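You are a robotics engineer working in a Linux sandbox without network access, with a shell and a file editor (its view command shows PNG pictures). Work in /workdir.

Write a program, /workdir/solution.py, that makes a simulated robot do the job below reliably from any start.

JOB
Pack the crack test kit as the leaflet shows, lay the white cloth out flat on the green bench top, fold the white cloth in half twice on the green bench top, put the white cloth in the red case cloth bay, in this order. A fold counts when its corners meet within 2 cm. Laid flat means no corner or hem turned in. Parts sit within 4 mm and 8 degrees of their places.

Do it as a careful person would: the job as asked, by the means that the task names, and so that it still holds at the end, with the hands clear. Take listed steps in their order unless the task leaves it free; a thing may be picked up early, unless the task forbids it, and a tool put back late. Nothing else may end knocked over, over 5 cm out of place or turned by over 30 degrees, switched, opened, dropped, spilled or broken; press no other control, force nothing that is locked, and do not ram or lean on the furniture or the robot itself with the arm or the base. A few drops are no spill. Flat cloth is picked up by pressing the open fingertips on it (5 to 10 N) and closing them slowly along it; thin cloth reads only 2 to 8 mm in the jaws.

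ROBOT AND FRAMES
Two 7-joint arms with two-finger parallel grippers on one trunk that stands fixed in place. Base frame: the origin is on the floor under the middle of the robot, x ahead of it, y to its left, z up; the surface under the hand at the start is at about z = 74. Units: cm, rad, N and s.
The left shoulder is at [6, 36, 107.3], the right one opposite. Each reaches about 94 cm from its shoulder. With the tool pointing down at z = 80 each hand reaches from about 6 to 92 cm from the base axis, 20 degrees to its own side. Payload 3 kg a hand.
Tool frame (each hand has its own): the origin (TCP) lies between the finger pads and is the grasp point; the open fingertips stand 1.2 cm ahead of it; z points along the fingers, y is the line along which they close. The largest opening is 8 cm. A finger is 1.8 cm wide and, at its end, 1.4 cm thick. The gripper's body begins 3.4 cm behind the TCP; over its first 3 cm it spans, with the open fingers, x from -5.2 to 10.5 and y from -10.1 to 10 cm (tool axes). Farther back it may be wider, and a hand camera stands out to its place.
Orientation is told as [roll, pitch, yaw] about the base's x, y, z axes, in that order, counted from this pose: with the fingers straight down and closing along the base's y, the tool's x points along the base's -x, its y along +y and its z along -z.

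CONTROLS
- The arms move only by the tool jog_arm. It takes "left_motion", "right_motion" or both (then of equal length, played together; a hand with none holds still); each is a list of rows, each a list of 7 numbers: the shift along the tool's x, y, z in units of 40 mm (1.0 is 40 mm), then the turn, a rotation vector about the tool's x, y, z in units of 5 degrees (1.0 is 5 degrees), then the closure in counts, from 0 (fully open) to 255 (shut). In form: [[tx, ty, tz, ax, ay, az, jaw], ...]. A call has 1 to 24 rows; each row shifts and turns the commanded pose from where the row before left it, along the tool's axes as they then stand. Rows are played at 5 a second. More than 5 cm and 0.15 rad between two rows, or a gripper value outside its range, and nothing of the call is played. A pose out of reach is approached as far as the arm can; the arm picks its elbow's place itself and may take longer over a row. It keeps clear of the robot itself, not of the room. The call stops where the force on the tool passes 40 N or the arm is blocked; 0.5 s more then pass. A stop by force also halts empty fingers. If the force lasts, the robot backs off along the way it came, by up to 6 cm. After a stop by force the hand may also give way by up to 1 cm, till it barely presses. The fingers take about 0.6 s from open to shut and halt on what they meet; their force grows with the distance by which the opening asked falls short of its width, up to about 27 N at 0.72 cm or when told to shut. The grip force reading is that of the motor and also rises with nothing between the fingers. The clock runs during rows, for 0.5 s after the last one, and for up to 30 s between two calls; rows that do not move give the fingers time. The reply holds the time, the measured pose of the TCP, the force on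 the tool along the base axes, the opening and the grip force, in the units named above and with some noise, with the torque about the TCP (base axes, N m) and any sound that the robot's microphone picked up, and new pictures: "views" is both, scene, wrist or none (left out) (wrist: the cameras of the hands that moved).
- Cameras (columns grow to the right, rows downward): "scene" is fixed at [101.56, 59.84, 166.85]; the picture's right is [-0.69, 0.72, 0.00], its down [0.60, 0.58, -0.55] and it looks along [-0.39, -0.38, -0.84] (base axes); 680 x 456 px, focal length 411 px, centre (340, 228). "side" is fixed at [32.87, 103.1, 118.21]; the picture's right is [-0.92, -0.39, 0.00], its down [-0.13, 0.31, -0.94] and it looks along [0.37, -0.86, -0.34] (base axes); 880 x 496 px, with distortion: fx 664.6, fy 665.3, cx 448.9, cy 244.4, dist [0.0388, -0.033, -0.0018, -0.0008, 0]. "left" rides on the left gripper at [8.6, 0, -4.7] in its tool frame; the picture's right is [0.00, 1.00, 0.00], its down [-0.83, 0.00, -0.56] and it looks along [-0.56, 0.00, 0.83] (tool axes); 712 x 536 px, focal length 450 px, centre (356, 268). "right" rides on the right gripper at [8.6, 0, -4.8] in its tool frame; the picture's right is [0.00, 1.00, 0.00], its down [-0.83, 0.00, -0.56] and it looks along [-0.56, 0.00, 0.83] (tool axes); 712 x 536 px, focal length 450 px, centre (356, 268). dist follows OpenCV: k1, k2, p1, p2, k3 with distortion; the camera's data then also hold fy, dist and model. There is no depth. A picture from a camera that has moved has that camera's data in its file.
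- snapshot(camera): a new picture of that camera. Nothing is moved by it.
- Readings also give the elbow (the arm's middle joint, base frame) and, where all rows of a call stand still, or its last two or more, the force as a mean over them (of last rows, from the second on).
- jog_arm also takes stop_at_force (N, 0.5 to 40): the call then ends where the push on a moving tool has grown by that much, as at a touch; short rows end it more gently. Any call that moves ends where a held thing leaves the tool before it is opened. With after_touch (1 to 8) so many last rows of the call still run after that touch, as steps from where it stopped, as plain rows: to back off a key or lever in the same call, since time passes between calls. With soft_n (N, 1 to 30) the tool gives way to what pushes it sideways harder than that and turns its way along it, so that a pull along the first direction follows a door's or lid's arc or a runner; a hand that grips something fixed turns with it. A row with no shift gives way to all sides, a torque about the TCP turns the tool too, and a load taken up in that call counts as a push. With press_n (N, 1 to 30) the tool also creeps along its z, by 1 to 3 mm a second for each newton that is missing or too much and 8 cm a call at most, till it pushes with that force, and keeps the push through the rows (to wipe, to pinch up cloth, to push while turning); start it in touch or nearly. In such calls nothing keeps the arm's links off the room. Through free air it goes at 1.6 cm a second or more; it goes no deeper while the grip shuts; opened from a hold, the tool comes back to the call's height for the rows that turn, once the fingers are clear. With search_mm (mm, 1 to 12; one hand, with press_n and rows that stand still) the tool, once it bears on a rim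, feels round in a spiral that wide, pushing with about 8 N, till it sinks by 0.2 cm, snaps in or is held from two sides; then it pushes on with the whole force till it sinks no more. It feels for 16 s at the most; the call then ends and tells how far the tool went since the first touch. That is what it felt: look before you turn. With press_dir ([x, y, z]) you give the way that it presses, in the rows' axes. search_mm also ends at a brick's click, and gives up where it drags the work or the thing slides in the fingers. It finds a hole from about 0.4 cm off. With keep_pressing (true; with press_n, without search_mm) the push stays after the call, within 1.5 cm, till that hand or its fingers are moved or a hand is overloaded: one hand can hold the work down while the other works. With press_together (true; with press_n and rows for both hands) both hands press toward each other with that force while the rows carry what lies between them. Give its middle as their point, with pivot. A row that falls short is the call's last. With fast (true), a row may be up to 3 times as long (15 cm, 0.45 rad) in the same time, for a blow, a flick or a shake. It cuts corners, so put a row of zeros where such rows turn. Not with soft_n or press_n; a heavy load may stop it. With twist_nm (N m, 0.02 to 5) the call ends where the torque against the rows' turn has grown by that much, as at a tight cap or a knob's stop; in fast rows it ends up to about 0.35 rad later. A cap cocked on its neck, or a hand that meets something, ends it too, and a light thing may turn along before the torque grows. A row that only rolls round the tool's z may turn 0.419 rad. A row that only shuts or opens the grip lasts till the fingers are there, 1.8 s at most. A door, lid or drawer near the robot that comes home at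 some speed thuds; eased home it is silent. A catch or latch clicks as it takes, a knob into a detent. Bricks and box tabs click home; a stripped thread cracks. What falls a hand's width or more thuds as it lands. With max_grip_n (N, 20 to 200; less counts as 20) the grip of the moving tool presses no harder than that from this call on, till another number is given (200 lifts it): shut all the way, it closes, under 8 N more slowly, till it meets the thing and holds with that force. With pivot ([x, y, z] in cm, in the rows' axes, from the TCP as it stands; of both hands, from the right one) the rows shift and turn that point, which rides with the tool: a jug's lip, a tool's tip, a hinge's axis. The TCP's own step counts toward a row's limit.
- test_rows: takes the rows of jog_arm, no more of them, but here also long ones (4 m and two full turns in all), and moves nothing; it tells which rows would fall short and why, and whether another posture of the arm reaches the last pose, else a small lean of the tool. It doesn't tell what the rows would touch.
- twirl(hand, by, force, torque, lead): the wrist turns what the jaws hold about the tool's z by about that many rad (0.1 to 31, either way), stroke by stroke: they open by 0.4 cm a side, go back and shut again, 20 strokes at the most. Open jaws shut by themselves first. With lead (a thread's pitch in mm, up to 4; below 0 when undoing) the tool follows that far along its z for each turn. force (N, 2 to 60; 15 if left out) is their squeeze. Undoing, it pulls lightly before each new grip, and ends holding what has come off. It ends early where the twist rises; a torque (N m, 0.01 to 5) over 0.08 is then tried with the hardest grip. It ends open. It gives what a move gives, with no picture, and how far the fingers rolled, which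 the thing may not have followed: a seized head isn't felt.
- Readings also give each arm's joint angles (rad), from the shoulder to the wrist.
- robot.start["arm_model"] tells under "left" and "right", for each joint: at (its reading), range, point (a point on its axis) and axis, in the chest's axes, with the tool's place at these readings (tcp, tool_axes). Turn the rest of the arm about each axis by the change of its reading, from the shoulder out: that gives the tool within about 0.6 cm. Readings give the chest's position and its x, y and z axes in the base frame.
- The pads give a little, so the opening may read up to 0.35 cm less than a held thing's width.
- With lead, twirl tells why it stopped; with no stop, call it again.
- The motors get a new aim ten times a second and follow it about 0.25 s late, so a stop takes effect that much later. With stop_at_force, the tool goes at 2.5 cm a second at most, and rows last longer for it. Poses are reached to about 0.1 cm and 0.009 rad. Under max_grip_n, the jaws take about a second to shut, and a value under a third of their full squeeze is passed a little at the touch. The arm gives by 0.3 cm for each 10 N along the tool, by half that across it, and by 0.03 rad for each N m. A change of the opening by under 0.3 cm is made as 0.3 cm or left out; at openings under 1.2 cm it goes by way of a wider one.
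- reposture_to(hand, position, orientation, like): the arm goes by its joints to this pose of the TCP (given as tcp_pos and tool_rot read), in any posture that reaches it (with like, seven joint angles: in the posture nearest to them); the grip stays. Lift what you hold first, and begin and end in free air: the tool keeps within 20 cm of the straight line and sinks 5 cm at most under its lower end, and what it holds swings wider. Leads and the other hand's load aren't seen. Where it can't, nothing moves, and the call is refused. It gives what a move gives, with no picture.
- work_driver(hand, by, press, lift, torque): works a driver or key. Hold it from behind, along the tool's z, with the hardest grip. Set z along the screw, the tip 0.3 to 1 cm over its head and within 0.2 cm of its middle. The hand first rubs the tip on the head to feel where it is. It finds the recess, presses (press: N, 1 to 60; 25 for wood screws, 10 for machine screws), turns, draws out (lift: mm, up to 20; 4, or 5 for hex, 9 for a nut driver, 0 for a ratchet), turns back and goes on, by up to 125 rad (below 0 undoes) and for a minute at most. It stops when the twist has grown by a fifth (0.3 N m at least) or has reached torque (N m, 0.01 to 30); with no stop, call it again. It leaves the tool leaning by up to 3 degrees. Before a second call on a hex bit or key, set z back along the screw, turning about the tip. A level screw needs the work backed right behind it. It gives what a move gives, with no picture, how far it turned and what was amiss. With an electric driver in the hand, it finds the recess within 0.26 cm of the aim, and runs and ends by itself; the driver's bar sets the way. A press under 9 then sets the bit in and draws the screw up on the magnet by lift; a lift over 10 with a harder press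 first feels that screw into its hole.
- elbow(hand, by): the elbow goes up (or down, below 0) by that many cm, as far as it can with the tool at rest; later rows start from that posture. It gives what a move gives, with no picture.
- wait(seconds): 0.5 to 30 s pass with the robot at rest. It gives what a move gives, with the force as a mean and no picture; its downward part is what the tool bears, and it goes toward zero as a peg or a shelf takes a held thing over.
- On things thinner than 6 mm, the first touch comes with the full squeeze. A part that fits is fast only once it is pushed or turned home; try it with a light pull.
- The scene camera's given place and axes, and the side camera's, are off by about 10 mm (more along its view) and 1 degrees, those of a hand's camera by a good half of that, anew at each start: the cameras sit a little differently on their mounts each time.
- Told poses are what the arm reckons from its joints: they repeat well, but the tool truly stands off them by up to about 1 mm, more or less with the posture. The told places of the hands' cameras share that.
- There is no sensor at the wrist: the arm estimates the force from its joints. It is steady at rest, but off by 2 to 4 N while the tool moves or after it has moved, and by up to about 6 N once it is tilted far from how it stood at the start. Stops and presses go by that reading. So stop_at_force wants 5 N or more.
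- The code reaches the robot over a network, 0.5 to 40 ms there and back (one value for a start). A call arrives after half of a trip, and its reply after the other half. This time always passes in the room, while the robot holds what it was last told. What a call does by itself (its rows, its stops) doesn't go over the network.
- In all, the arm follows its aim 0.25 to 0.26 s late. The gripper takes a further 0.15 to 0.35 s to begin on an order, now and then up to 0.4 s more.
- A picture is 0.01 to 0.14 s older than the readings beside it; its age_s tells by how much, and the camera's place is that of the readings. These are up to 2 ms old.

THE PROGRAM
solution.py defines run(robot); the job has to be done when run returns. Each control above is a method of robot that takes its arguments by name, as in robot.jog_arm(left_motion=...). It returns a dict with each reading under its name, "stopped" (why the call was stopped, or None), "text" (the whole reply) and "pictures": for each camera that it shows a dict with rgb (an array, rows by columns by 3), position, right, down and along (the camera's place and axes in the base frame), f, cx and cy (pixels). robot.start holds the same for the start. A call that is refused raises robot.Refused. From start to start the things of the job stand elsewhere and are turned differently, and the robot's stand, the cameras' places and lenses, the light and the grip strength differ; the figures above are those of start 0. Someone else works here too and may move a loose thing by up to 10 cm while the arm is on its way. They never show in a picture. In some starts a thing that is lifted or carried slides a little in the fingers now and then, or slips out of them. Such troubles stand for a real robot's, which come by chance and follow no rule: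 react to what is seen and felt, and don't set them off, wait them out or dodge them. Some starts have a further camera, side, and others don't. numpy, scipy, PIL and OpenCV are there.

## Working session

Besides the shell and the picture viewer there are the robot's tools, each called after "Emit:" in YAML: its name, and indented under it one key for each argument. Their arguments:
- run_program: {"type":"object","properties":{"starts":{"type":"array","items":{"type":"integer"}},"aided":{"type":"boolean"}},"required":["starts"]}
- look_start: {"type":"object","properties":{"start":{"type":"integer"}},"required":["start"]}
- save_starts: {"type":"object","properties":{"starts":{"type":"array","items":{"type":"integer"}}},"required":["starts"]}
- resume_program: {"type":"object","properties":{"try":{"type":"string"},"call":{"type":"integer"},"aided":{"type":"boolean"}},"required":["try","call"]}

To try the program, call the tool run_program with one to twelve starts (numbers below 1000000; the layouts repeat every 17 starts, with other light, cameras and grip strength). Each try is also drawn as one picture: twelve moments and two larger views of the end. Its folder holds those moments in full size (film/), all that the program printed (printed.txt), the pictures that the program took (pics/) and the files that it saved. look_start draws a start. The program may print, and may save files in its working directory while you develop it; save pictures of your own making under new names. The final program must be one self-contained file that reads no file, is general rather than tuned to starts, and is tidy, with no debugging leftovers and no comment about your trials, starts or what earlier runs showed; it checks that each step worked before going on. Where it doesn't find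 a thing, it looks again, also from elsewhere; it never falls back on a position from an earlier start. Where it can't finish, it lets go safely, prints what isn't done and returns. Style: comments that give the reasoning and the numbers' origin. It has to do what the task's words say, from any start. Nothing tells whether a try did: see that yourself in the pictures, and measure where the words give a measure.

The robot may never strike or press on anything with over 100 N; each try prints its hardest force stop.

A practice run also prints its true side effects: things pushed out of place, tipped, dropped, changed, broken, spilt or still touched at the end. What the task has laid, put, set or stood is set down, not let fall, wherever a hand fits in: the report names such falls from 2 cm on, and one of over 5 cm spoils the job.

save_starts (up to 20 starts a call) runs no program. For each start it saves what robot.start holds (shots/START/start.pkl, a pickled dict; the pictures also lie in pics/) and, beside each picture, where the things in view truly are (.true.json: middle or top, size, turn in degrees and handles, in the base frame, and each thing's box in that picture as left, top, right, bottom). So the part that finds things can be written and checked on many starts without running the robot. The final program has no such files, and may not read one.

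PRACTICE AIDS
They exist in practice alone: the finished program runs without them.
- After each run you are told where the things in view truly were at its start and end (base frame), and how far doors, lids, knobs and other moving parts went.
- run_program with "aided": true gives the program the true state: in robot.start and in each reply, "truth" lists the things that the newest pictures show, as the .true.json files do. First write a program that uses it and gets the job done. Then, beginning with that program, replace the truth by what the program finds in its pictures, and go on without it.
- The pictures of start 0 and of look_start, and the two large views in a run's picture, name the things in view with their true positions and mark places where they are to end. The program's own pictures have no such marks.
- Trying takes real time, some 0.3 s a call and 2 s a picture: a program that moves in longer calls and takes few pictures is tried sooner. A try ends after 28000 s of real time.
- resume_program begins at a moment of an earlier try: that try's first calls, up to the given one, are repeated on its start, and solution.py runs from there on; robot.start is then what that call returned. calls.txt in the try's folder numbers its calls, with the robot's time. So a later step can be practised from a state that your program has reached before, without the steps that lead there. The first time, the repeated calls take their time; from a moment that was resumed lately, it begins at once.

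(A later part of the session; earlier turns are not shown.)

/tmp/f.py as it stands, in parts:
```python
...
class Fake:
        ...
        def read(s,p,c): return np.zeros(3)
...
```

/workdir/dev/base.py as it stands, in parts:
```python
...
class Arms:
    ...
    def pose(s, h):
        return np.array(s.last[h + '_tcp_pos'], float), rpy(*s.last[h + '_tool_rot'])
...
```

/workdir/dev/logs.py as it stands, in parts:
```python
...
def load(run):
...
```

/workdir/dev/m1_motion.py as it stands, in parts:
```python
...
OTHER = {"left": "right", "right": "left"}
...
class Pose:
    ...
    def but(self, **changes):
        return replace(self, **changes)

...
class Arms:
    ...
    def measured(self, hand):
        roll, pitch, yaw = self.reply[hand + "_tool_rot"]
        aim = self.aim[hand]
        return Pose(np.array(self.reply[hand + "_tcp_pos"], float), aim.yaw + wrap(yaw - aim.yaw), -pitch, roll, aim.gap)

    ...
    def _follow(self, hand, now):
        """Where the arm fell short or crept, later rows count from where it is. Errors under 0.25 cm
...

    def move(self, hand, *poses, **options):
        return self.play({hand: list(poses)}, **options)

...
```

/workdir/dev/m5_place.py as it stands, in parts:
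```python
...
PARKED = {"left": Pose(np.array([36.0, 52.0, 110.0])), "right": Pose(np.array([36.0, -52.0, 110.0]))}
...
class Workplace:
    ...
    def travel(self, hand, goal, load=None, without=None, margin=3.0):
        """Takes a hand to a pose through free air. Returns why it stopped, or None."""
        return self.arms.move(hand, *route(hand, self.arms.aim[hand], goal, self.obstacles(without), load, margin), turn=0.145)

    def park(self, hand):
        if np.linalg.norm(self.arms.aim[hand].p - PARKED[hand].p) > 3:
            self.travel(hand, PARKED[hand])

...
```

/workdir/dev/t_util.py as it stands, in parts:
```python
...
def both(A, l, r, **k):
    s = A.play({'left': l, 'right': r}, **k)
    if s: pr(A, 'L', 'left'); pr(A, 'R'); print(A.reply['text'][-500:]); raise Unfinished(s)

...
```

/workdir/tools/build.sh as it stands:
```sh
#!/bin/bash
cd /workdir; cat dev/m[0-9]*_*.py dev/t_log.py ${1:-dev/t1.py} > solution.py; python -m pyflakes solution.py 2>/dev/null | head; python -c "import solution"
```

```bash
cd /workdir && cat dev/m7_sheet.py dev/m8_cloth.py
```

```text
# ---------------------------------------------------------------- seeing the cloth

CLOTH_SIDE = 37.0
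CELL = 0.1


def left_of(v):
    return np.array([-v[1], v[0]])


def bearing_of(v):
    return math.atan2(v[1], v[0])


def line_through(points):
    line = cv2.fitLine(points.astype(np.float32), cv2.DIST_HUBER, 0.1, 0.01, 0.01).ravel().astype(float)
    return line[2:], line[:2]


def crossing(first, second):
    (p, u), (q, v) = first, second
    return p + u * ((q - p) @ left_of(v)) / (u @ left_of(v))


@dataclass(frozen=True)
class Corner:
    """A corner of the cloth's outline, the ways its two legs run, and how unlike a true corner it is."""
    xy: np.ndarray
    legs: tuple
    doubt: float


class Sheet:
    """The cloth from above. The pictures are projected on the level z between the places low and high,
    each spot from the one that sees it most steeply; the cloth is the largest pale patch off the columns."""

    def __init__(self, views, low, high, z, columns=()):
        self.low = np.array(low)
        xs, ys = (np.arange(a, b, CELL) for a, b in zip(low, high))
        spots = lattice(xs, ys, [z]).reshape(len(xs), len(ys), 3)
        steepest, cover, self.light = np.zeros((3, len(xs), len(ys)), np.float32)
        for view in views:
            pixels = np.clip(view.project(spots), -9, 9999).astype(np.float32)
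            pale = (1 - view.map("bench")) * (1 - view.map("red")) * (1 - view.map("dark"))
            free, pale, light = (cv2.remap(layer, pixels, None, cv2.INTER_LINEAR) for layer in (view.map("free"), pale, view.tones[..., 2].copy()))
            steep = (free > 0.99) * unit(view.eye - spots)[..., 2]
            better = steep > steepest
            steepest[better], cover[better], self.light[better] = steep[better], pale[better], light[better]
        coarse = spots[::5, ::5]
        taken = np.min([np.ones(coarse.shape[:2])] + [column.distance(coarse) for column in columns], axis=0) < 0.4
        cover[np.kron(taken, np.ones((5, 5), bool))[:len(xs), :len(ys)]] = 0
        patches, _ = ndimage.label(ndimage.binary_opening(cv2.GaussianBlur(cover, (0, 0), 1) > 0.5, iterations=2))
        self.mask = ndimage.binary_fill_holes(patches == 1 + np.bincount(patches.ravel(), minlength=2)[1:].argmax())
        self.area = self.mask.sum() * CELL ** 2
        # Less than half the twice folded cloth is no cloth.
        self.found = self.area > CLOTH_SIDE ** 2 / 8
        self.whole = self.found and not (ndimage.binary_dilation(self.mask, iterations=4) & (steepest == 0)).any()
        if self.found:
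            contour = max(cv2.findContours(self.mask.astype(np.uint8), cv2.RETR_EXTERNAL, cv2.CHAIN_APPROX_NONE)[0], key=len)
            ring = ndimage.gaussian_filter1d(self.low + CELL * contour[:, 0, ::-1], 1.5, axis=0, mode="wrap")
            run = np.r_[0, np.cumsum(np.linalg.norm(np.diff(ring, axis=0), axis=1))]
            self.outline = np.transpose([np.interp(np.arange(0, run[-1], CELL), run, ring[:, i]) for i in (0, 1)])
            self.middle = self.low + CELL * np.argwhere(self.mask).mean(0)
            self.depth = CELL * ndimage.distance_transform_edt(self.mask)

    def read(self, layer, xy):
        return ndimage.map_coordinates(layer, np.moveaxis((xy - self.low) / CELL, -1, 0), order=1)

    def inner_spots(self, depth):
        """Spots 1 cm apart that lie at least this far inside the outline."""
        return self.low + np.argwhere(self.depth[::10, ::10] > depth) * 10 * CELL

    def corners(self):
        """The outline's corners, the likeliest first. A true corner is square, its hems are straight and
        the pattern runs along them; where a crease meets a hem, that hem runs slantwise into the corner."""
        ring, reach, corners = self.outline, round(3.5 / CELL), []
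        ahead, back = (unit(np.roll(ring, shift, 0) - ring) for shift in (-reach, reach))
        sharpness = np.where(self.read(self.depth, ring + ahead + back) > 0, dot(ahead, back), -1)
        for index in np.flatnonzero((sharpness > -0.6) & (sharpness == ndimage.maximum_filter1d(sharpness, reach, mode="wrap"))):
            sides = [ring[(index + way * np.arange(6, reach)) % len(ring)] for way in (1, -1)]
            lines = [line_through(side) for side in sides]
            legs = tuple(u * np.sign(u @ (p - ring[index])) for p, u in lines)
            if abs(legs[0] @ legs[1]) < 0.7:
                xy, steps = crossing(*lines), np.arange(0.5, 3.7, 0.2)
                light = self.read(self.light, xy + steps[:, None, None] * legs[0] + steps[:, None] * legs[1])
                slantwise = (light - light.mean(0) - light.mean(1)[:, None] + light.mean()).std()
                crooked = max(np.std((side - p) @ left_of(u)) for side, (p, u) in zip(sides, lines))
                corners.append(Corner(xy, legs, abs(legs[0] @ legs[1]) / 0.3 + slantwise / 0.03 + crooked / 0.1))
        return sorted(corners, key=lambda corner: corner.doubt)

    def quad(self, angle):
        """The four sides' crossings, near left, near right, far right and far left for one who faces about
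        the heading angle, and the heading that is truly square to the cloth."""
        middle, _, degrees = cv2.minAreaRect(self.outline.astype(np.float32))
        angle += wrap(math.radians(degrees) - angle, math.pi / 2)
        local = (self.outline - middle) @ turn_z(angle)[:2, :2]
        local /= np.abs(local).max(0)
        lines = [line_through(self.outline[(local[:, axis] * sign > 0) & (np.abs(local[:, 1 - axis]) < np.minimum(0.8, np.abs(local[:, axis])))])
                 for axis, sign in ((1, 1), (0, -1), (1, -1), (0, 1))]
        corners = np.array([crossing(lines[i], lines[(i + 1) % 4]) for i in range(4)])
        return corners, bearing_of(corners[2] + corners[3] - corners[0] - corners[1])

    def misfit(self, angle, depth, width):
        """By how much its sides are shorter and longer than those of a rectangle, and its corners blunt."""
        corners = self.quad(angle)[0]
        excess = np.linalg.norm(corners - np.roll(corners, -1, 0), axis=1) - [width, depth, width, depth]
        return -excess.min(), excess.max(), np.linalg.norm(self.outline - corners[:, None], axis=2).min(1).max()


# ---------------------------------------------------------------- handling the cloth

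class Mishap(Exception):
    """The cloth has got away, or an arm was stopped while it held it."""


TOUCH_Z = BENCH_Z + FINGERTIP + 0.3
HOVER_Z = 88.0
# Where the right hand's camera looks for the cloth, from the case's middle.
CLOTH_VIEWS = [(4, -58), (4, -80), (4, -36), (22, -58)]


def see_cloth(w, hand="right", near=None, distance=50):
    """Looks where the cloth should be, then from other headings and places till all of it is seen."""
    low, high = (w.near_edge + 0.4, w.case.middle[1] - 98.5), (w.near_edge + 60.5, w.case.middle[1] + 10)
    views, places = [], [w.case.xy(offset) for offset in CLOTH_VIEWS]
    xy = places.pop(0) if near is None else near
    for yaw in (0.0, 0.7, -0.7, 0.0, 0.7, -0.7):
        views.append(w.look_at(hand, xy, distance, yaw))
        sheet = Sheet(views, low, high, BENCH_Z + 0.3, [w.case.footprint] + w.leaflet[:1])
        if sheet.whole:
            return sheet
        hand, distance, xy = "right", 50, sheet.middle if sheet.found or not places else places.pop(0)
    raise Unfinished("the cloth is not to be seen")


def leaned(pose, toward):
    """The pose with the fingers swung toward a level vector, by its length in rad."""
    axes = Rotation.from_rotvec(np.cross(at(toward, 0), UP)).as_matrix() @ pose.axes
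    roll, pitch, yaw = Rotation.from_matrix(axes @ TOOL_DOWN).as_euler("xyz")
    return pose.but(yaw=pose.yaw + wrap(yaw - pose.yaw), tilt=-pitch, roll=roll)


def within_reach(hand, pose):
    """The pose with the fingers swung outward where the arm is too short, and inward where it is too close."""
    outward = unit(pose.p[:2] - SHOULDER[hand][:2])
    options = [leaned(pose, outward * lean) for lean in sorted(np.arange(-0.7, 0.46, 0.05), key=abs)]
    return options[np.argmax(np.minimum(Postures(hand, options).elbow_spare, 0.5))]


def facing(middle, z, span, angle=0.0, lean=0.0, splay=0.0):
    """Both hands shut, span apart and facing each other, the fingers closing along the heading angle."""
    poses = {}
    for hand, side in zip(HANDS, (1, -1)):
        pose = Pose(at(middle + side * span / 2 * left_of(heading(angle)), z), angle - side * math.pi / 2, splay, gap=0.0)
        poses[hand] = within_reach(hand, leaned(pose, lean * heading(angle)))
    return poses


def carry(w, stations, step, **options):
    """Takes the hands that hold the cloth through these poses."""
    hands = stations[0]
    stopped = w.arms.play({hand: [poses[hand] for poses in stations] for hand in hands}, step=step, **options)
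    if (stopped and "stop_at_force" not in options) or min(map(w.arms.width, hands)) < 0.05:
        raise Mishap(stopped)
    return stopped


def set_fingertips(w, sheet, poses, force):
    """Presses the open fingertips on the cloth, unless a last look shows that it has been moved."""
    arms = w.arms
    for hand in HANDS:
        if hand not in poses:
            w.park(hand)
    for hand in reversed(HANDS):
        if hand in poses and w.travel(hand, poses[hand].at_height(HOVER_Z)):
            return False
    for hand in poses:
        spots = sheet.inner_spots(1.0)
        spots = spots[np.linalg.norm(spots - poses[hand].p[:2], axis=1) < 18]
        view = w.look(hand)
        if view.read(view.project(np.c_[spots, np.full(len(spots), BENCH_Z + 0.3)]), "bench").sum() > 12:
            return False
    if arms.play({hand: [pose.at_height(TOUCH_Z + 2.3)] for hand, pose in poses.items()}):
        return False
    arms.play({hand: [pose.at_height(TOUCH_Z + 0.5)] for hand, pose in poses.items()}, step=0.7)
    # The push takes about 2 s to build up; before that the pads slide on the cloth.
    arms.play({hand: [arms.aim[hand]] * 14 for hand in poses}, press_n=force)
    return True


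def withdraw(w, hands):
    w.arms.play({hand: [w.arms.aim[hand].at_height(max(w.arms.aim[hand].p[2], HOVER_Z))] for hand in hands})


def slide(w, sheet, hand, pose, shift, turn):
    """Slides the cloth under the fingertips. It grips itself better than the bench, so its layers keep together."""
    if set_fingertips(w, sheet, {hand: pose}, 6):
        start = w.arms.aim[hand]
        w.arms.move(hand, start.but(p=start.p + at(shift, 0), yaw=start.yaw + turn), step=1.0, turn=0.1, press_n=6)
    withdraw(w, [hand])


def pinch(w, sheet, poses, force):
    """Pinches up the cloth, with one hand or both. Returns whether all hold it; if not, it is left lying."""
    arms = w.arms
    if set_fingertips(w, sheet, poses, force):
        for _ in range(4):
            # A pleat that buckles between the pads reads as a thing that left them, which ends the call.
            widest = max(arms.aim[hand].gap for hand in poses)
            gaps = list(np.arange(widest - 0.5, 1.3, -1.0)) + [0.0, 0.0]
            if not arms.play({hand: [arms.aim[hand].but(gap=min(gap, arms.aim[hand].gap)) for gap in gaps] for hand in poses}, press_n=force):
                break
            for hand in poses:
                arms.aim[hand] = arms.aim[hand].but(gap=arms.width(hand))
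        for _ in range(2):
            # Fingers that have halted on the pleat only squeeze it when they shut anew.
            weak = [hand for hand in poses if arms.reply[hand + "_grip_force"] < 10]
            if weak:
                arms.play({hand: [arms.aim[hand].but(gap=gap) for gap in (1.6, 0.0, 0.0)] for hand in weak}, press_n=force)
        arms.play({hand: [arms.aim[hand].at_height(TOUCH_Z + 1.5 + 0.05 * force).but(gap=0.0)] for hand in poses}, step=1.0)
        if min(map(arms.width, poses)) > 0.08:
            return True
        # Opening on the bench smooths out what the other hand had gathered.
        arms.play({hand: [pose.at_height(TOUCH_Z).but(gap=0.0)] for hand, pose in poses.items()}, step=0.7)
        arms.play({hand: [arms.aim[hand].but(gap=share * pose.gap) for share in (0, 0, 0, 0.5, 1)] for hand, pose in poses.items()}, press_n=7)
    withdraw(w, poses)
    return False


def drop_over_bench(w):
    """After a mishap: what still hangs in a hand is brought over the bench and laid down drawn out."""
    arms, middle = w.arms, np.array([w.near_edge + 12, w.case.middle[1] - 50])
    holding = [hand for hand in HANDS if arms.width(hand) > 0.05 and arms.aim[hand].gap == 0]
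    for hand in HANDS:
        if hand not in holding:
            arms.set_gap(hand, 8.0)
            w.park(hand)
    if len(holding) == 2:
        span = np.linalg.norm(arms.aim["left"].p - arms.aim["right"].p)
        stations = [facing(middle, 114, span), facing(middle + [22, 0], TOUCH_Z + 2, span)]
    else:
        stations = [{hand: within_reach(hand, arms.aim[hand].but(p=at(xy, z), tilt=0.0, roll=0.0)) for hand in holding}
                    for xy, z in ((arms.aim[holding[0]].p, 114), (middle, 120), (middle + [22, 8], TOUCH_Z + 2))] if holding else []
    if holding:
        arms.play({hand: [poses[hand] for poses in stations] for hand in holding}, step=2.0)
        arms.play({hand: [arms.aim[hand].but(gap=8.0)] for hand in holding})
        withdraw(w, holding)


# ---------------------------------------------------------------- laying it flat

def corner_pinch(corner, partner):
    """The pinch on a corner, 2.4 cm along its side hem and closing along it, facing the other corner."""
    shared, side = sorted(corner.legs, key=lambda leg: -leg @ (partner.xy - corner.xy))
    across = left_of(side) * np.sign(left_of(side) @ shared)
    return Pose(at(corner.xy + 2.4 * side + 1.1 * across, TOUCH_Z), bearing_of(across), gap=3.0)


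def usable(w, hand, poses, spare, room):
    postures = Postures(hand, poses)
    return (postures.spare > spare) & (postures.clearance(w.obstacles()) > room)


def slid(xy, centre, shift, turn):
    return centre + shift + (xy - centre) @ turn_z(turn)[:2, :2].T


def plan_pinches(w, sheet, pair):
    """The least slide of the cloth after which the hands can pinch this pair of corners, left and right.
    Returns (cost, shift, turn, the pinches as the cloth now lies), or None."""
    line = bearing_of(pair[0].xy - pair[1].xy) - math.pi / 2
    pinches = {hand: corner_pinch(corner, partner) for hand, corner, partner in zip(HANDS, pair, pair[::-1])}
    spots, moves = sheet.inner_spots(0.3)[::5], []
    for turn in np.arange(-4, 5) * 0.35:
        # Hands on a line more than 0.9 rad from the shoulders' line would cross the arms.
        if abs(wrap(line + turn)) < 0.9:
            shifts = lattice(np.arange(-30, 31, 2.0), np.arange(-36, 45, 2.0))
            places = slid(spots, sheet.middle, shifts[:, None], turn)
            on_bench = (places[..., 0] > w.near_edge) & (places[..., 0] < w.near_edge + 61) & (places[..., 1] > w.case.middle[1] - 99)
            places = np.concatenate([places, np.full(places.shape[:2] + (1,), BENCH_Z)], -1)
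            free = np.min([column.distance(places).min(1) for column in [w.case.footprint] + w.leaflet[:1]], axis=0) > 2
            moves += [(np.linalg.norm(shift) + 30 * abs(turn), shift, turn) for shift, fine in zip(shifts, free & (on_bench.mean(1) > 0.9))
                      if fine or not (turn or shift.any())]
    moves.sort(key=lambda move: move[0])
    for first in range(0, len(moves), 200):
        some = moves[first:first + 200]
        # A slide aims well inside the limits, since it is not exact.
        slack, fine = np.array([1.5 * (cost > 0) for cost, _, _ in some]), True
        for hand, side in zip(HANDS, (1, -1)):
            pose = pinches[hand]
            poses = [pose.but(p=at(slid(pose.p[:2], sheet.middle, shift, turn), TOUCH_Z), yaw=wrap(pose.yaw + turn + side * math.pi / 2) - side * math.pi / 2)
                     for _, shift, turn in some]
            fine &= usable(w, hand, poses, 0.5 + slack, 0.5 + slack * 0.5) & (np.array([q.p[0] for q in poses]) > w.near_edge + 3 + slack)
        if fine.any():
            return (*some[fine.argmax()], pinches)
    return None


def plan_lift(w, sheet, shunned):
    """Chooses two corners that seem to share a hem; those near the shunned spots have been tried in vain."""
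    corners, pairs = sheet.corners()[:6], []
    for a in corners:
        for b in corners:
            line = b.xy - a.xy
            astray = sum(1 - max(leg @ unit(line) * way for leg in corner.legs) for corner, way in ((a, 1), (b, -1)))
            if 14 < np.linalg.norm(line) < CLOTH_SIDE + 1.5 and line[1] < 0.5 * np.linalg.norm(line):
                vain = sum(np.linalg.norm(corner.xy - xy) < 3 for corner in (a, b) for xy in shunned)
                pairs.append((a.doubt + b.doubt + 2 * astray + 0.3 * vain, (a, b)))
    best = None
    for doubt, pair in sorted(pairs, key=lambda option: option[0]):
        if best and doubt > best[0]:
            break
        plan = plan_pinches(w, sheet, pair)
        if plan and (not best or doubt + 0.02 * plan[0] < best[0]):
            best = (doubt + 0.02 * plan[0], *plan[1:])
    if not best:
        raise Unfinished("no two corners of the cloth can be got at")
    return best[1:]


def slide_whole(w, sheet, shift, turn):
    """Slides the cloth by a spot on its leading side, so that it is pulled rather than pushed."""
    spots = sheet.inner_spots(2.0)
    lead = sheet.middle + 10 * unit(shift) / (1 + 5 * abs(turn))
    spots, options = spots[np.argsort(np.linalg.norm(spots - lead, axis=1))[:60]], []
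    for hand in HANDS:
        starts = [Pose(at(xy, TOUCH_Z), yaw, gap=7.0) for xy in spots for yaw in np.arange(-1.8, 1.81, 0.3)]
        ends = [q.but(p=at(slid(q.p[:2], sheet.middle, shift, turn), TOUCH_Z), yaw=q.yaw + turn) for q in starts]
        tips = np.array([[q.p[:2] + side * 4.2 * left_of(heading(q.yaw)) for side in (-1, 1)] for q in starts])
        fine = (sheet.read(sheet.depth, tips).min(1) > 1.5) & usable(w, hand, starts, 0.5, 0.5) & usable(w, hand, ends, 0.5, 0.5)
        options += [(np.linalg.norm(a.p[:2] - lead) + 2 * (hand == "left"), hand, a, b)
                    for a, b, ok in zip(starts, ends, fine) if ok and b.p[0] > w.near_edge + 6]
    if not options:
        raise Unfinished("no hand can slide the cloth")
    _, hand, start, end = min(options, key=lambda option: option[0])
    slide(w, sheet, hand, start, (end.p - start.p)[:2], turn)


def laying_line(w):
    """The y along which the cloth is laid: as far left as case and leaflet allow, for the left arm's reach."""
    ys = w.case.middle[1] + np.arange(-43, -56, -1.0)
    room = [Postures("left", [facing(np.array([w.near_edge + x, y]), TOUCH_Z + 1.5, 35)["left"] for x in (25, 31, 37.5)]).clearance(w.obstacles()).min()
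            for y in ys]
    return ys[np.argmax(np.minimum(room, 1.4))]


def spread(w):
    """Hangs the cloth by the two corners in front of the bench, draws the hem taut, and wipes the cloth
    over the bench's edge. A hem that touched down on the top first would stay tucked under."""
    arms, edge, y = w.arms, w.near_edge, laying_line(w)
    left, right = (arms.aim[hand].p[:2] for hand in HANDS)
    span = np.clip(np.linalg.norm(left - right), 29, 33)
    half_way = ((left + right) / 2 + [edge + 14, y]) / 2
    carry(w, [facing(half_way, 100, (span + np.linalg.norm(left - right)) / 2, (bearing_of(left - right) - math.pi / 2) / 3),
              facing(np.array([edge + 14, y]), 114, span), facing(np.array([edge - 3.2, y]), 114, span)], 3.0)
    for _ in range(2):
        if span < 33.5:
            carry(w, [facing(np.array([edge - 3.2, y]), 114, CLOTH_SIDE)], 0.4, stop_at_force=6)
            span = arms.aim["left"].p[1] - arms.aim["right"].p[1]
    carry(w, [facing(np.array([edge + x, y]), z, span - 0.8) for x, z in ((-3.2, 114), (-3.2, 105), (11.5, 103), (24.5, 90), (37.5, 77))], 2.0)
    arms.play({hand: [arms.aim[hand].but(gap=3.0)] * 2 for hand in HANDS})
    withdraw(w, HANDS)
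    return np.array([edge + 22, y])


def is_flat(sheet):
    short, _, blunt = sheet.misfit(0.0, CLOTH_SIDE, CLOTH_SIDE)
    return sheet.area > 0.965 * CLOTH_SIDE ** 2 and short < 1.2 and blunt < 1.2


def lay_flat(w):
    """Returns the cloth as seen lying flat."""
    near, shunned = None, []
    for _ in range(12):
        sheet = see_cloth(w, near=near)
        if is_flat(sheet):
            return sheet
        shift, turn, pinches = plan_lift(w, sheet, shunned)
        near = sheet.middle + shift
        if turn or shift.any():
            slide_whole(w, sheet, shift, turn)
            continue
        pinches = {hand: pose.but(yaw=wrap(pose.yaw + side * math.pi / 2) - side * math.pi / 2) for (hand, pose), side in zip(pinches.items(), (1, -1))}
        if pinch(w, sheet, pinches, 7):
            near, shunned = spread(w), []
        else:
            shunned += [pose.p[:2] for hand, pose in pinches.items()]
    raise Unfinished("the cloth does not lie flat")


# ---------------------------------------------------------------- folding

def fold(w, sheet, left, right, gap, force, y, turn, run, last_lean):
    """Folds the cloth along the line between two spots. It is lifted by that line, so that its halves hang
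    with their corners together, and wiped over the bench's edge; the last run cm curve to the heading turn.
    Returns where it then lies, or None where it could not be pinched."""
    arms, edge = w.arms, w.near_edge
    start, span, angle = (left + right) / 2, np.linalg.norm(left - right), bearing_of(left - right) - math.pi / 2
    # Fingers that point back let the cloth trail without a kink, and keep the wrists off the shoulders.
    way = [(start, HOVER_Z, angle, 0.0), (start, TOUCH_Z, angle, 0.0), (start, 95, angle, 0.0)]
    way += [(np.array([edge + x, y]), z, 0.0, -0.4) for x, z in ((-1.7, 95), (-1.7, 83), (3.8, 77.5))]
    middle = np.array([edge + 18.8, y])
    for share in np.arange(7) / 6:
        way.append((middle, 76.9, turn * share, last_lean))
        middle = middle + run / 6 * heading(turn * (share + 1 / 6))
    # Where the wrists would meet, the hands are splayed.
    for splay in (0.0, 0.15, 0.3):
        stations = [facing(xy, z, span, its_angle, lean, splay) for xy, z, its_angle, lean in way]
        if arms.would_reach({hand: [poses[hand] for poses in stations] for hand in HANDS}):
            break
    if not pinch(w, sheet, {hand: pose.but(gap=gap) for hand, pose in stations[1].items()}, force):
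        return None
    carry(w, stations[2:4], 2.0)
    carry(w, stations[4:], 1.5)
    # The pinched ridge is let go and pushed over by the rear fingers.
    arms.play({hand: [arms.aim[hand].but(gap=2.6)] * 2 for hand in HANDS})
    arms.play({hand: [arms.aim[hand].moved(at(ahead * heading(turn), rise)) for ahead, rise in ((3, 0.3), (5, 2.5))] for hand in HANDS}, step=0.8)
    withdraw(w, HANDS)
    return middle - 8 * heading(turn)


# The strip is left turned by this much, so that its middle line is 0.87 rad from the shoulders' line.
STRIP_HEADING = 0.7


def fold_to_strip(w, sheet):
    """Returns the strip as seen, its crease on the far side."""
    for _ in range(4):
        (near_left, near_right, far_right, far_left), _ = sheet.quad(0.0)
        inward = unit(near_right + far_right - near_left - far_left)
        # The far corners keep a wrinkle from the pinch, so the middle is measured from the near ones.
        left = near_left + unit(far_left - near_left) * CLOTH_SIDE / 2 + 1.6 * inward
        right = near_right + unit(far_right - near_right) * CLOTH_SIDE / 2 - 1.6 * inward
        place = fold(w, sheet, left, right, 6.0, 12, w.case.middle[1] - 47, STRIP_HEADING, 9, -0.4)
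        if place is not None:
            return see_cloth(w, near=place, distance=42)
        sheet = see_cloth(w, near=sheet.middle)
        if not is_flat(sheet):
            break
    raise Mishap("the first fold was not pinched")


def fold_to_square(w, sheet):
    """Returns the square as seen, the second crease on the far side and the first on the left."""
    for _ in range(4):
        (near_left, near_right, far_right, far_left), angle = sheet.quad(STRIP_HEADING)
        hems, crease = (near_left + near_right) / 2, (far_left + far_right) / 2
        # Pads 6.5 cm apart and a firm push gather both layers; narrower, the lower one stays down.
        place = fold(w, sheet, hems + 15.8 * unit(crease - hems), hems + 2.2 * unit(crease - hems), 6.5, 20, w.case.middle[1] - 38, 0.0, 4, 0.0)
        if place is not None:
            return see_cloth(w, near=place, distance=36)
        sheet = see_cloth(w, near=sheet.middle, distance=42)
    raise Mishap("the second fold was not pinched")


# ---------------------------------------------------------------- into the bay

def see_in_bay(w):
    views = [w.look_at("left", w.case.xy(Case.BAY), 36, yaw) for yaw in (0.0, -0.8)]
    return Sheet(views, w.case.middle - [21, 24], w.case.middle + [7.5, 21], Case.FLOOR + 0.7)


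def put_in_bay(w, sheet):
    """Hanging from one point the square would fall into pleats. So it is turned with its second crease
    toward the case, taken by that crease and drawn low over the case's right wall."""
    arms, case = w.arms, w.case
    before, ahead, angle = case.xy((-8.5, -38)), case.yaw + math.pi / 2, 0.0
    for gap, inside in [(2.6, 2.0), (2.6, 2.0), (3.2, 2.6), (3.2, 2.6), (3.8, 3.2), (3.8, 3.2)]:
        corners, angle = sheet.quad(angle)
        middle = corners.mean(0)
        if np.linalg.norm(middle - before) > 3 or abs(angle - ahead) > 0.15:
            slide(w, sheet, "left", Pose(at(middle, TOUCH_Z), angle - math.pi / 2), before - middle, ahead - angle)
            sheet, angle = see_cloth(w, "left", before, 36), ahead
            continue
        # One finger stands on the bench as a wall; the other rolls the crease against it.
        crease = (corners[2] + corners[3]) / 2 - 1.0 * left_of(heading(angle))
        grasp = Pose(at(crease + (gap / 2 - inside) * heading(angle), TOUCH_Z), angle - math.pi / 2, gap=gap)
        if pinch(w, sheet, {"left": grasp}, 9):
            break
        sheet = see_cloth(w, "left", before, 36)
    else:
        raise Mishap("the crease was not pinched")
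    way = [(-7.5, -26, 80), (-7.5, -20, 85.5), (-7.5, -9, 85.5), (-7.2, -2, 81.5), (-6, 5, 79), (-3.8, 11.6, 77.3)]
    carry(w, [{"left": Pose(at(case.xy((x, y)), z), case.yaw, gap=0.0)} for x, y, z in way], 1.2)
    arms.set_gap("left", 2.0)
    withdraw(w, ["left"])
    bay = case.xy(Case.BAY)
    for _ in range(3):
        sheet = see_in_bay(w)
        if not sheet.found:
            break
        if (np.abs((sheet.outline - bay) @ turn_z(case.yaw)[:2, :2]) < Case.BAY_HALF).all():
            return sheet
        corners, angle = sheet.quad(ahead)
        slide(w, sheet, "left", Pose(at(corners.mean(0), TOUCH_Z + 0.6), angle - math.pi / 2), bay - corners.mean(0), ahead - angle)
    raise Unfinished("the cloth does not lie within the bay")
```

```bash
cd /workdir && cat dev/m5_place.py dev/t_log.py && cat tools/calls.py
```

```text
# ---------------------------------------------------------------- the workplace

PARKED = {"left": Pose(np.array([36.0, 52.0, 110.0])), "right": Pose(np.array([36.0, -52.0, 110.0]))}
# Where the hand camera looks, from the case's middle, and with which heading.
CASE_VIEWS = [((4, -2), 1.2), ((4, -2), -0.2), ((4, -4), -1.6), ((10, -6), -3.0)]
PART_VIEWS = [((15, -32), -3.3), ((-8, -32), -3.1), ((0, -32), -1.5)]
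FURTHER_VIEWS = [[((0, -5), -1.0), ((12, -22), -0.3), ((-5, -48), -1.0)], [((18, -45), -0.6), ((-5, 20), 0.0), ((-8, -25), 0.3)]]
FOUND = 0.5
# Until the parts are found, anything as tall as a can may stand anywhere.
ANYWHERE = [Column(np.array([65.0, 0.0]), BENCH_Z + 15.5, (45.0, 80.0))]


class Workplace:
    """The robot, and what it has seen of the bench."""

    def __init__(self, robot):
        self.robot, self.arms = robot, Arms(robot)
        self.cameras = {hand: Camera() for hand in HANDS}
        self.case, self.near_edge, self.pockets = None, None, {}
        self.parts, self.overview = {}, []
        self.leaflet = []
        self.unknown = ANYWHERE

    def obstacles(self, without=None):
        parts = [part.column for name, part in self.parts.items() if name != without]
        return parts + self.leaflet + self.unknown + (self.case.columns if self.case else [])

    def travel(self, hand, goal, load=None, without=None, margin=3.0):
        """Takes a hand to a pose through free air. Returns why it stopped, or None."""
        return self.arms.move(hand, *route(hand, self.arms.aim[hand], goal, self.obstacles(without), load, margin), turn=0.145)

    def park(self, hand):
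        if np.linalg.norm(self.arms.aim[hand].p - PARKED[hand].p) > 3:
            self.travel(hand, PARKED[hand])

    def go(self, hand, goal):
        """The same for an empty hand that works alone; the other one makes way first."""
        self.park(OTHER[hand])
        return self.travel(hand, goal)

    def look(self, hand):
        picture = self.robot.snapshot(camera=hand)["pictures"][hand]
        return View(picture, self.cameras[hand], self.arms.measured(hand).but(gap=self.arms.width(hand)))

    def look_at(self, hand, xy, distance, yaw):
        poses = [looking(hand, xy, distance + farther, yaw) for farther in (0, 4, 8, 12)]
        self.go(hand, poses[np.argmax(np.minimum(Postures(hand, poses).clearance(self.obstacles()), 3.0))])
        return self.look(hand)

    def find_case(self):
        """Finds the case, and calibrates the left camera on it. Returns the views."""
        for xy in [(50, 26), (62, 26), (50, 10), (50, 42), (55, -5)]:
            views = [self.look_at("left", xy, 48, 0.0)]
            case, support = search_case(views)
            if support > 0.35:
                views += [self.look_at("left", case.xy(offset), 39, yaw) for offset, yaw in CASE_VIEWS]
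                case, support = calibrate(views, case, (1.0, 1.0, 0.05), self.parts.values())
                if support > 0.6:
                    self.case = case
                    return views
        raise Unfinished("the case is not to be seen")

    def follow_case(self):
        """Finds the case again, as it may have been moved; what is packed has gone along. Returns the views."""
        views = [self.look_at("left", self.case.xy((2, -2)), 44, yaw) for yaw in (0.0, -1.0)]
        case, support = self.case.fitted(views, self.parts.values())
        if support < 0.6:
            case, support = search_case(views)
        if support < 0.4:
            raise Unfinished("the case is not to be seen")
        self.case = case
        self.parts = {name: self.home(part.kind) if part.sunk else part for name, part in self.parts.items()}
        return views

    def calibrate_right_camera(self):
        for distance in (44, 50):
            views = [self.look_at("right", self.case.xy((3, -5)), distance, yaw) for yaw in (0.4, 1.4)]
            if calibrate(views, self.case, (0, 0, 0), self.parts.values())[1] > 0.6:
                return

    def survey(self):
        """Finds everything but the cloth."""
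        views = self.find_case()
        self.read_tags(views)
        self.leaflet = search_leaflet(views, self.case)[0]
        self.calibrate_right_camera()
        self.find_parts(KINDS)
        self.leaflet, score = search_leaflet(views + self.overview, self.case)
        if score < FOUND:
            self.leaflet = [Column(self.case.xy((32, 4)), BENCH_Z + 26.5, (12.0, 30.0))]
        self.near_edge, score = search_near_edge(views + self.overview, self.case)
        if score < FOUND:
            raise Unfinished("the bench's near edge is not to be seen")

    def read_tags(self, views):
        """Each can belongs in the pocket that is tagged with its colour."""
        spots = np.array([at(self.case.xy(tag), Case.CAN_FOAM) for tag in Case.TAGS])[:, None] + lattice([0], [-1, 0, 1], [0])
        colours = ("blue", "red", "white")
        shares = agreement(views, lambda eye: [(colour, spots) for colour in colours])
        self.pockets = {colour + " can": Case.CAN_POCKETS[share.argmax()] for colour, share in zip(colours, shares)}
        if len(set(self.pockets.values())) < 3:
            raise Unfinished("the pockets' tags cannot be told apart")
        self.pockets.update(Case.SMALL_POCKETS)

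    def home(self, kind):
        """The part as it is to sit in its pocket."""
        pocket = self.pockets[kind.name]
        rim = Case.CAN_FOAM if pocket in Case.CAN_POCKETS else Case.LOW_FOAM
        return Part(kind, at(self.case.xy(pocket), Case.FLOOR), turn_z(self.case.yaw), rim - Case.FLOOR)

    def others(self, kind):
        return [part for name, part in self.parts.items() if name != kind.name]

    def resting_places(self):
        """Points, 0.4 cm apart, of the bench and of the case's floor and foam."""
        xy = self.case.middle + lattice(np.arange(-22, 41, 0.4), np.arange(-70, 36, 0.4))
        places = np.c_[xy, np.full(len(xy), BENCH_Z)]
        places[self.case.footprint.distance(places) < 0, 2] = Case.FLOOR
        for foam in self.case.columns[-2:]:
            places[foam.distance(places) < 0, 2] = foam.top
        return places

    def find_parts(self, kinds):
        """Finds these parts, standing on the bench at first, then lying too and from further places."""
        for kind in kinds:
            self.parts.pop(kind.name, None)
        self.overview, self.unknown, places = [], ANYWHERE, self.resting_places()
        for round_, spots in enumerate([PART_VIEWS] + FURTHER_VIEWS):
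            self.overview += [self.look_at("left", self.case.xy(offset), 48, yaw) for offset, yaw in spots]
            for kind in kinds:
                if kind.name not in self.parts:
                    self._find_part(kind, places if round_ else places[places[:, 2] == BENCH_Z], round_ > 0)
            if len(self.parts) == len(KINDS):
                self.unknown = []
                return
        raise Unfinished("not to be seen: " + ", ".join(kind.name for kind in kinds if kind.name not in self.parts))

    def _find_part(self, kind, places, thorough):
        others = self.others(kind)
        part, score = search_part(kind, self.overview, places, standing(kind), others)
        if score < 0.7 and thorough:
            part, score = max((part, score), search_part(kind, self.overview, places, lying(kind), others), key=lambda found: found[1])
        if score > (FOUND if thorough else 0.6):
            self.parts[kind.name] = part


import pickle, traceback
class Logged:
    """dev only: logs every call; truth goes to the log and is hidden from the program"""
    def __init__(s, robot):
        s._r = robot; s.start = robot.start; s.Refused = robot.Refused; s.log = []; s.notes = []; s.T = {}; s.t = 0; s.cap = 1e9; s.line = ''; s.add('start', {}, robot.start)
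    def add(s, name, k, r):
        e = {a: b for a, b in r.items() if a != 'pictures'}
        e['pictures'] = {c: {a: b for a, b in p.items() if a != 'rgb'} for c, p in (r.get('pictures') or {}).items()}
        s.log.append((name, k, e)); s.t = r.get('t', s.t)
        for t in r.get('truth') or []: s.T[t['name']] = t
        if r.get('stopped'): s.note('STOP', r['stopped'][:200])
    def note(s, *a):
        with np.printoptions(precision=2, suppress=True, linewidth=200):
            s.notes.append('[%d %.0fs] ' % (len(s.log) - 1, s.t) + ' '.join('%.2f' % v if isinstance(v, float) else str(v) for v in a))
    def __getattr__(s, name):
        def f(**k):
            if s.t > s.cap: raise RuntimeError('cap')
            r = getattr(s._r, name)(**k); s.add(name, k, r); return r
        return f
    def save(s):
        pickle.dump(s.log, open('log.pkl', 'wb')); open('notes.txt', 'w').write('\n'.join(s.notes) + '\n')

LOG = None
def short(v):
    if isinstance(v, Part): return '%s%s%s' % (v.kind.name, np.round(v.foot, 2).tolist(), ('y%.2f' % v.yaw if v.kind.half_length else '') + ('' if v.axes[2, 2] > .999 else ' up%s' % np.round(v.axes[:, 2], 2).tolist()))
    if isinstance(v, Pose): return 'P%s y%.2f t%.2f r%.2f g%.1f' % (np.round(v.p, 1).tolist(), v.yaw, v.tilt, v.roll, v.gap)
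    if isinstance(v, Case): return 'case%s %.3f' % (np.round(v.middle, 2).tolist(), v.yaw)
    if isinstance(v, Kind): return v.name
    if isinstance(v, (float, np.floating)): return '%.2f' % v
    if isinstance(v, np.ndarray): return str(np.round(v, 2).tolist()) if v.size <= 12 else 'arr'
    if isinstance(v, (tuple, list)): return '(' + ' '.join(short(a) for a in v[:6]) + ')'
    if isinstance(v, dict): return '{' + ' '.join('%s:%s' % (a, short(b)) for a, b in v.items()) + '}'
    if isinstance(v, (str, bool, int, np.bool_, np.integer)) or v is None: return str(v)
    return getattr(v, 'brief', '-')

def traced(f, name, args=False):
    def g(*a, **k):
        r = f(*a, **k); LOG.note(name, short([x for x in a if short(x) != '-']) if args else '', '->', short(r)); return r
    return g

def trace(*names):
    for n in names:
        args = n.endswith('+'); n = n.rstrip('+')
        if '.' in n:
            c, m = n.split('.'); setattr(globals()[c], m, traced(getattr(globals()[c], m), n, args))
        else: globals()[n] = traced(globals()[n], n, args)

def logged(go):
    def run(robot):
        global LOG
        LOG = Logged(robot)
        try: go(LOG)
        except Exception: LOG.note(traceback.format_exc()); LOG.line += ' ' + traceback.format_exc().strip().split('\n')[-1][:90]
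        finally: LOG.save(); print(LOG.line)
    return run
import sys,pickle,glob,numpy as np
run,a,b=sys.argv[1],int(sys.argv[2]),int(sys.argv[3]); h=sys.argv[4] if len(sys.argv)>4 else 'left'; name=sys.argv[5] if len(sys.argv)>5 else None
L=pickle.load(open(glob.glob(f'/workdir/runs/{run}')[0]+'/log.pkl','rb'))
for i in range(a,min(b+1,len(L))):
    n,k,e=L[i]; o={x:y for x,y in k.items() if 'motion' not in x and x!='press_dir'}
    rows=max([len(v) for x,v in k.items() if 'motion' in x]+[0])
    s=f"{i} {n[:4]} {rows} {list(o.values()) or ''} t{e.get('t','')}"
    for hh in (['left','right'] if h=='both' else [h]):
      if hh+'_tcp_pos' in e: s+=f" {e[hh+'_tcp_pos']} {np.round(e[hh+'_tool_rot'],2).tolist()} F{e[hh+'_wrist_force']} w{e[hh+'_width']} g{e[hh+'_grip_force']}"
    if e.get('stopped'): s+=' STOP'
    for t in e.get('truth') or []:
        if name and name in t['name']: s+=f" T{t.get('own_corners') or t['centre']} {t.get('tilt',t.get('lies_open'))}"
    print(s)
```

```bash
cd /workdir && python3 - <<'E'
import pickle,glob,numpy as np
for r in sorted(glob.glob('runs/047_*'))+['runs/048_start2']:
    L=pickle.load(open(r+'/log.pkl','rb'))
    out=[]
    for h in ('left','right'):
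        J=[(i,e[h+'_joint angles']) for i,(n,k,e) in enumerate(L) if h+'_joint angles' in e]
        bad=[i for i,j in J if abs(j[0])>1.2]
        out.append((h,len(bad),len(J),bad[:1],bad[-1:],round(max(abs(j[0]) for i,j in J),2)))
    sh=[i for i,(n,k,e) in enumerate(L) if n=='jog_arm' and 'out of reach' in e['text']]
    print(r[5:],out,'short',sh[:12])
L=pickle.load(open('runs/048_start2/log.pkl','rb'))
for i in range(0,13):
    e=L[i][2]
    if 'left_joint angles' in e: print(i,e['left_tcp_pos'],e['left_tool_rot'],e['left_joint angles'],e['left_elbow'])
m=pickle.load(open('shots/2/start.pkl','rb'))['arm_model']['left']
print({k:(v if k!='joints' else [(j['range']) for j in v]) for k,v in m.items()} if isinstance(m,dict) else m)
E
```

```text
047_start34 [('left', 0, 193, [], [], 1.06), ('right', 0, 193, [], [], 0.69)] short [215]
047_start35 [('left', 0, 169, [], [], 0.77), ('right', 0, 169, [], [], 0.94)] short []
047_start37 [('left', 0, 197, [], [], 0.94), ('right', 69, 197, [191], [274], 2.6)] short []
047_start38 [('left', 0, 217, [], [], 0.85), ('right', 0, 217, [], [], 0.8)] short []
047_start39 [('left', 69, 210, [125], [244], 2.54), ('right', 0, 210, [], [], 1.02)] short [219]
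047_start42 [('left', 0, 185, [], [], 0.69), ('right', 0, 185, [], [], 0.68)] short [180]
047_start44 [('left', 0, 219, [], [], 0.88), ('right', 0, 219, [], [], 1.05)] short []
047_start45 [('left', 6, 214, [226], [250], 2.52), ('right', 0, 214, [], [], 0.97)] short [203]
047_start46 [('left', 28, 179, [170], [259], 2.54), ('right', 0, 179, [], [], 0.86)] short []
047_start48 [('left', 0, 186, [], [], 1.06), ('right', 0, 186, [], [], 0.88)] short []
047_start49 [('left', 7, 97, [144], [156], 2.57), ('right', 0, 97, [], [], 0.81)] short []
047_start50 [('left', 0, 119, [], [], 0.76), ('right', 0, 119, [], [], 0.59)] short []
048_start2 [('left', 39, 47, [0], [66], 2.86), ('right', 0, 47, [], [], 0.36)] short [12, 13, 14, 20, 21, 24, 25, 26, 27, 31, 32, 35]
0 [41.9, 22.08, 104.93] [0.004, 0.004, -0.801] [1.243, -0.688, -0.808, 2.58, -0.534, 1.141, 0.005] [6.59, 52.78, 135.31]
2 [35.92, 52.06, 109.83] [-0.002, 0.0, 0.002] [0.56, -1.066, -0.815, 2.574, -0.693, 1.484, 0.157] [-11.88, 54.31, 127.51]
3 [35.93, 52.04, 109.83] [-0.002, 0.0, 0.0] [0.56, -1.066, -0.815, 2.574, -0.693, 1.484, 0.157] [-11.88, 54.31, 127.51]
4 [35.93, 52.03, 109.83] [-0.002, 0.0, 0.0] [0.56, -1.065, -0.815, 2.574, -0.693, 1.484, 0.157] [-11.88, 54.31, 127.51]
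5 [35.92, 52.03, 109.84] [-0.002, 0.0, 0.0] [0.56, -1.065, -0.815, 2.574, -0.693, 1.484, 0.157] [-11.88, 54.31, 127.51]
6 [35.92, 52.02, 109.84] [-0.002, 0.0, 0.0] [0.56, -1.065, -0.815, 2.574, -0.693, 1.484, 0.157] [-11.88, 54.31, 127.51]
7 [35.95, 52.02, 109.83] [-0.002, 0.0, 0.0] [0.56, -1.065, -0.815, 2.574, -0.691, 1.484, 0.157] [-11.91, 54.31, 127.6]
8 [35.94, 52.02, 109.84] [-0.002, 0.0, 0.0] [0.56, -1.065, -0.815, 2.574, -0.691, 1.484, 0.157] [-11.91, 54.31, 127.6]
11 [35.94, 52.02, 109.83] [-0.002, 0.0, 0.0] [0.56, -1.065, -0.815, 2.574, -0.691, 1.484, 0.157] [-11.91, 54.31, 127.6]
12 [71.5, 1.91, 99.62] [0.038, -0.028, -1.459] [2.857, -1.241, -1.67, 1.258, -1.248, 1.539, -0.499] [37.3, 36.6, 116.81]
{'at': [0.09198, -0.09564, 0.08029, 2.17643, 0.00873, 1.06221, 0.16493], 'range': [[-2.86234, 2.86234], [-1.72788, 1.72788], [-2.86234, 2.86234], [0.10472, 3.03687], [-2.86234, 2.86234], [-0.57596, 3.12414], [-3.64774, 2.07694]], 'point': [[6.0, 36.0, 0.0], [6.0, 36.0, 0.0], [2.99, 36.28, 31.46], [11.08, 34.87, 32.24], [48.08, 28.53, 20.69], [48.08, 28.53, 20.69], [56.74, 27.07, 9.98]], 'axis': [[0.0, 0.0, -1.0], [0.0919, 0.9958, 0.0], [0.0952, -0.0088, -0.9954], [0.1711, 0.9852, 0.0077], [-0.8604, 0.1456, 0.4883], [0.1669, 0.986, 0.0], [0.0015, -0.0003, 1.0]], 'slides': [False, False, False, False, False, False, False], 'tcp': [56.73, 27.07, -0.02], 'tool_axes': [[-1.0, 0.0027, 0.0015], [0.0027, 1.0, 0.0003], [-0.0015, 0.0003, -1.0]]}
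```

```bash
cd /workdir && python3 - <<'E'
import pickle,glob,numpy as np
for r,h,c in (('37','right',191),('39','left',125),('45','left',226),('46','left',170),('49','left',144)):
    L=pickle.load(open('runs/047_start%s/log.pkl'%r,'rb'))
    I=[i for i,(n,k,e) in enumerate(L) if n=='jog_arm' and h+'_motion' in k]
    j=I.index(c); print(r,h)
    for i in I[j-3:j+2]:
        e=L[i][2]; print(' ',i,np.round(e[h+'_tcp_pos']),np.round(e[h+'_tool_rot'],1),np.round(e[h+'_joint angles'],1),np.round(e[h+'_elbow']),(e['stopped'] or '')[:40])
E
```

```text
37 right
  180 [ 71. -33.  88.] [0.4 0.  2.3] [ 0.4  0.7 -0.3  1.5 -0.   1.3 -2.2] [ 32. -29. 125.] 
  182 [ 55. -28. 107.] [0.  0.6 0. ] [ 0.7  0.3 -0.6  1.7  0.2  1.8  0. ] [ 21. -30. 136.] 
  187 [ 45. -32.  88.] [-0.  -0.3  0.7] [ 1.1 -0.2 -1.1  2.9  0.1  0.1 -0.7] [ 12. -41. 139.] 
  191 [ 45. -32.  78.] [ 0.  -0.3  0.7] [ 2.5 -0.4 -2.4  2.8  0.4 -0.3 -1.1] [ 25. -43. 133.] 
  192 [ 45. -32.  76.] [ 0.  -0.3  0.7] [ 2.5 -0.5 -2.5  2.8  0.4 -0.3 -1.1] [ 26. -44. 131.] 
39 left
  119 [ 45.  19. 101.] [-0.   0.6 -1.5] [-0.4 -0.1  1.   2.3 -0.4  1.3 -0.8] [  9.  30. 139.] 
  121 [ 66.   4. 113.] [0.  0.6 3. ] [-0.4  0.2  1.   1.9 -0.7  0.6 -2.3] [ 19.  34. 137.] 
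  123 [ 43.   3. 113.] [ 0.   0.6 -3.1] [-0.1 -0.6  0.9  2.5  0.   0.6 -2.4] [ -6.  28. 137.] 
  125 [ 56.  -1. 113.] [-0.   0.6 -1.5] [-1.7 -0.9  1.9  1.1  0.3  1.9 -1.2] [ 16.  11. 125.] 
  127 [43.  3. 82.] [ 0.  -0.  -0.3] [-1.1 -0.9  1.9  2.3  1.2  0.9 -0.4] [  2.   8. 124.] 
45 left
  223 [ 66. -24.  76.] [ 0.4 -0.1 -2.5] [ 0.3  1.6  1.2  0.8 -1.3  0.8 -1.5] [ 34.  20. 102.] 
  224 [ 66. -23.  77.] [ 0.4 -0.1 -2.5] [ 0.3  1.6  1.2  0.8 -1.3  0.9 -1.5] [ 34.  20. 103.] 
  225 [ 65. -23.  87.] [ 0.4 -0.1 -2.5] [ 0.2  1.4  1.2  1.  -1.2  0.9 -1.4] [ 36.  23. 109.] 
  226 [ 36.  52. 110.] [ 0. -0. -0.] [-2.4  1.2  2.3  2.6 -0.8  1.6  0.3] [-11.  58. 124.] 
  232 [ 66. -23.  88.] [ 0.4 -0.1 -2.4] [ 0.2  1.4  1.2  1.  -1.1  1.  -1.3] [ 36.  22. 110.] 
46 left
  164 [ 65.  29. 109.] [ 0.   0.6 -1. ] [-0.5  0.6  1.   1.4 -0.8  1.9 -0.5] [ 28.  39. 131.] 
  166 [ 54.  22. 101.] [ 0.   0.6 -0.3] [-0.6  0.5  1.   1.8 -0.3  1.7  0.3] [ 25.  41. 133.] 
  168 [ 50.  19. 101.] [-0.   0.6 -1.5] [-0.8  0.2  1.4  2.2 -0.7  1.4 -0.6] [ 18.  37. 138.] 
  170 [ 36.  52. 110.] [ 0. -0. -0.] [-2.5  1.2  2.3  2.6 -0.8  1.6  0.2] [-11.  58. 125.] 
  183 [73. -3. 88.] [-0.  -0.  -1.7] [-0.   1.2  1.1  1.1 -1.   1.3 -0.8] [ 37.  29. 114.] 
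49 left
  138 [ 54.  24. 101.] [-0.   0.6 -1.5] [-0.4  0.1  0.8  2.1 -0.6  1.3 -0.8] [ 16.  34. 138.] 
  140 [ 66.   9. 113.] [-0.   0.6  3. ] [-0.5  0.1  0.9  2.  -0.5  0.5 -2.5] [ 16.  34. 138.] 
  142 [ 43.   8. 113.] [-0.   0.6 -3.1] [-0.1 -0.7  0.8  2.6  0.1  0.6 -2.5] [ -9.  29. 135.] 
  144 [ 56.   4. 113.] [ 0.   0.6 -1.5] [-1.5 -0.9  1.8  1.4  0.3  1.8 -1.2] [ 13.  11. 127.] 
  146 [ 58.  31. 113.] [ 0.   0.6 -1. ] [-1.7 -0.8  1.5  1.7  0.2  1.7 -1.2] [ 17.  15. 130.] 
```

```bash
cd /workdir
python3 - <<'E'
import re
p='dev/m1_motion.py'; s=open(p).read()
s=s.replace('''    def move(self, hand, *poses, **options):''','''    def twist(self, hand):
        """The upper arm's roll: 0 with the elbow up. The arm lets it drift to keep other joints off their ends."""
        return abs(self.reply[hand + "_joint angles"][2])

    def reposture(self, hand, pose, like):
        try:
            self.reply = self.robot.reposture_to(hand=hand, position=pose.p.tolist(), orientation=[pose.roll, -pose.tilt, pose.yaw], like=like)
        except self.robot.Refused:
            return
        self.aim[hand] = pose.but(gap=self.aim[hand].gap)
        self._follow(hand, self.measured(hand))

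    def move(self, hand, *poses, **options):''')
open(p,'w').write(s)
p='dev/m5_place.py'; s=open(p).read()
s=s.replace('''# Where the hand camera looks''','''# The joints there with the elbow up; the arms are mirror images, so one list does for both.
PARKED_JOINTS = [-0.49, -0.85, 0.0, 2.6, 0.0, 1.4, -0.49]
# Where the hand camera looks''',1)
s=s.replace('''            self.travel(hand, PARKED[hand])
''','''            self.travel(hand, PARKED[hand])
        if self.arms.twist(hand) > 0.4:
            self.arms.reposture(hand, PARKED[hand], PARKED_JOINTS)
''')
s=s.replace('''        self.park(OTHER[hand])
        return self.travel(hand, goal)''','''        self.park(OTHER[hand])
        if self.arms.twist(hand) > 1.25:
            self.park(hand)
        return self.travel(hand, goal)''')
open(p,'w').write(s)
E
cat dev/x_util.py dev/x1.py > /tmp/x.py; bash tools/build.sh /tmp/x.py
```

```text
(no output)
```

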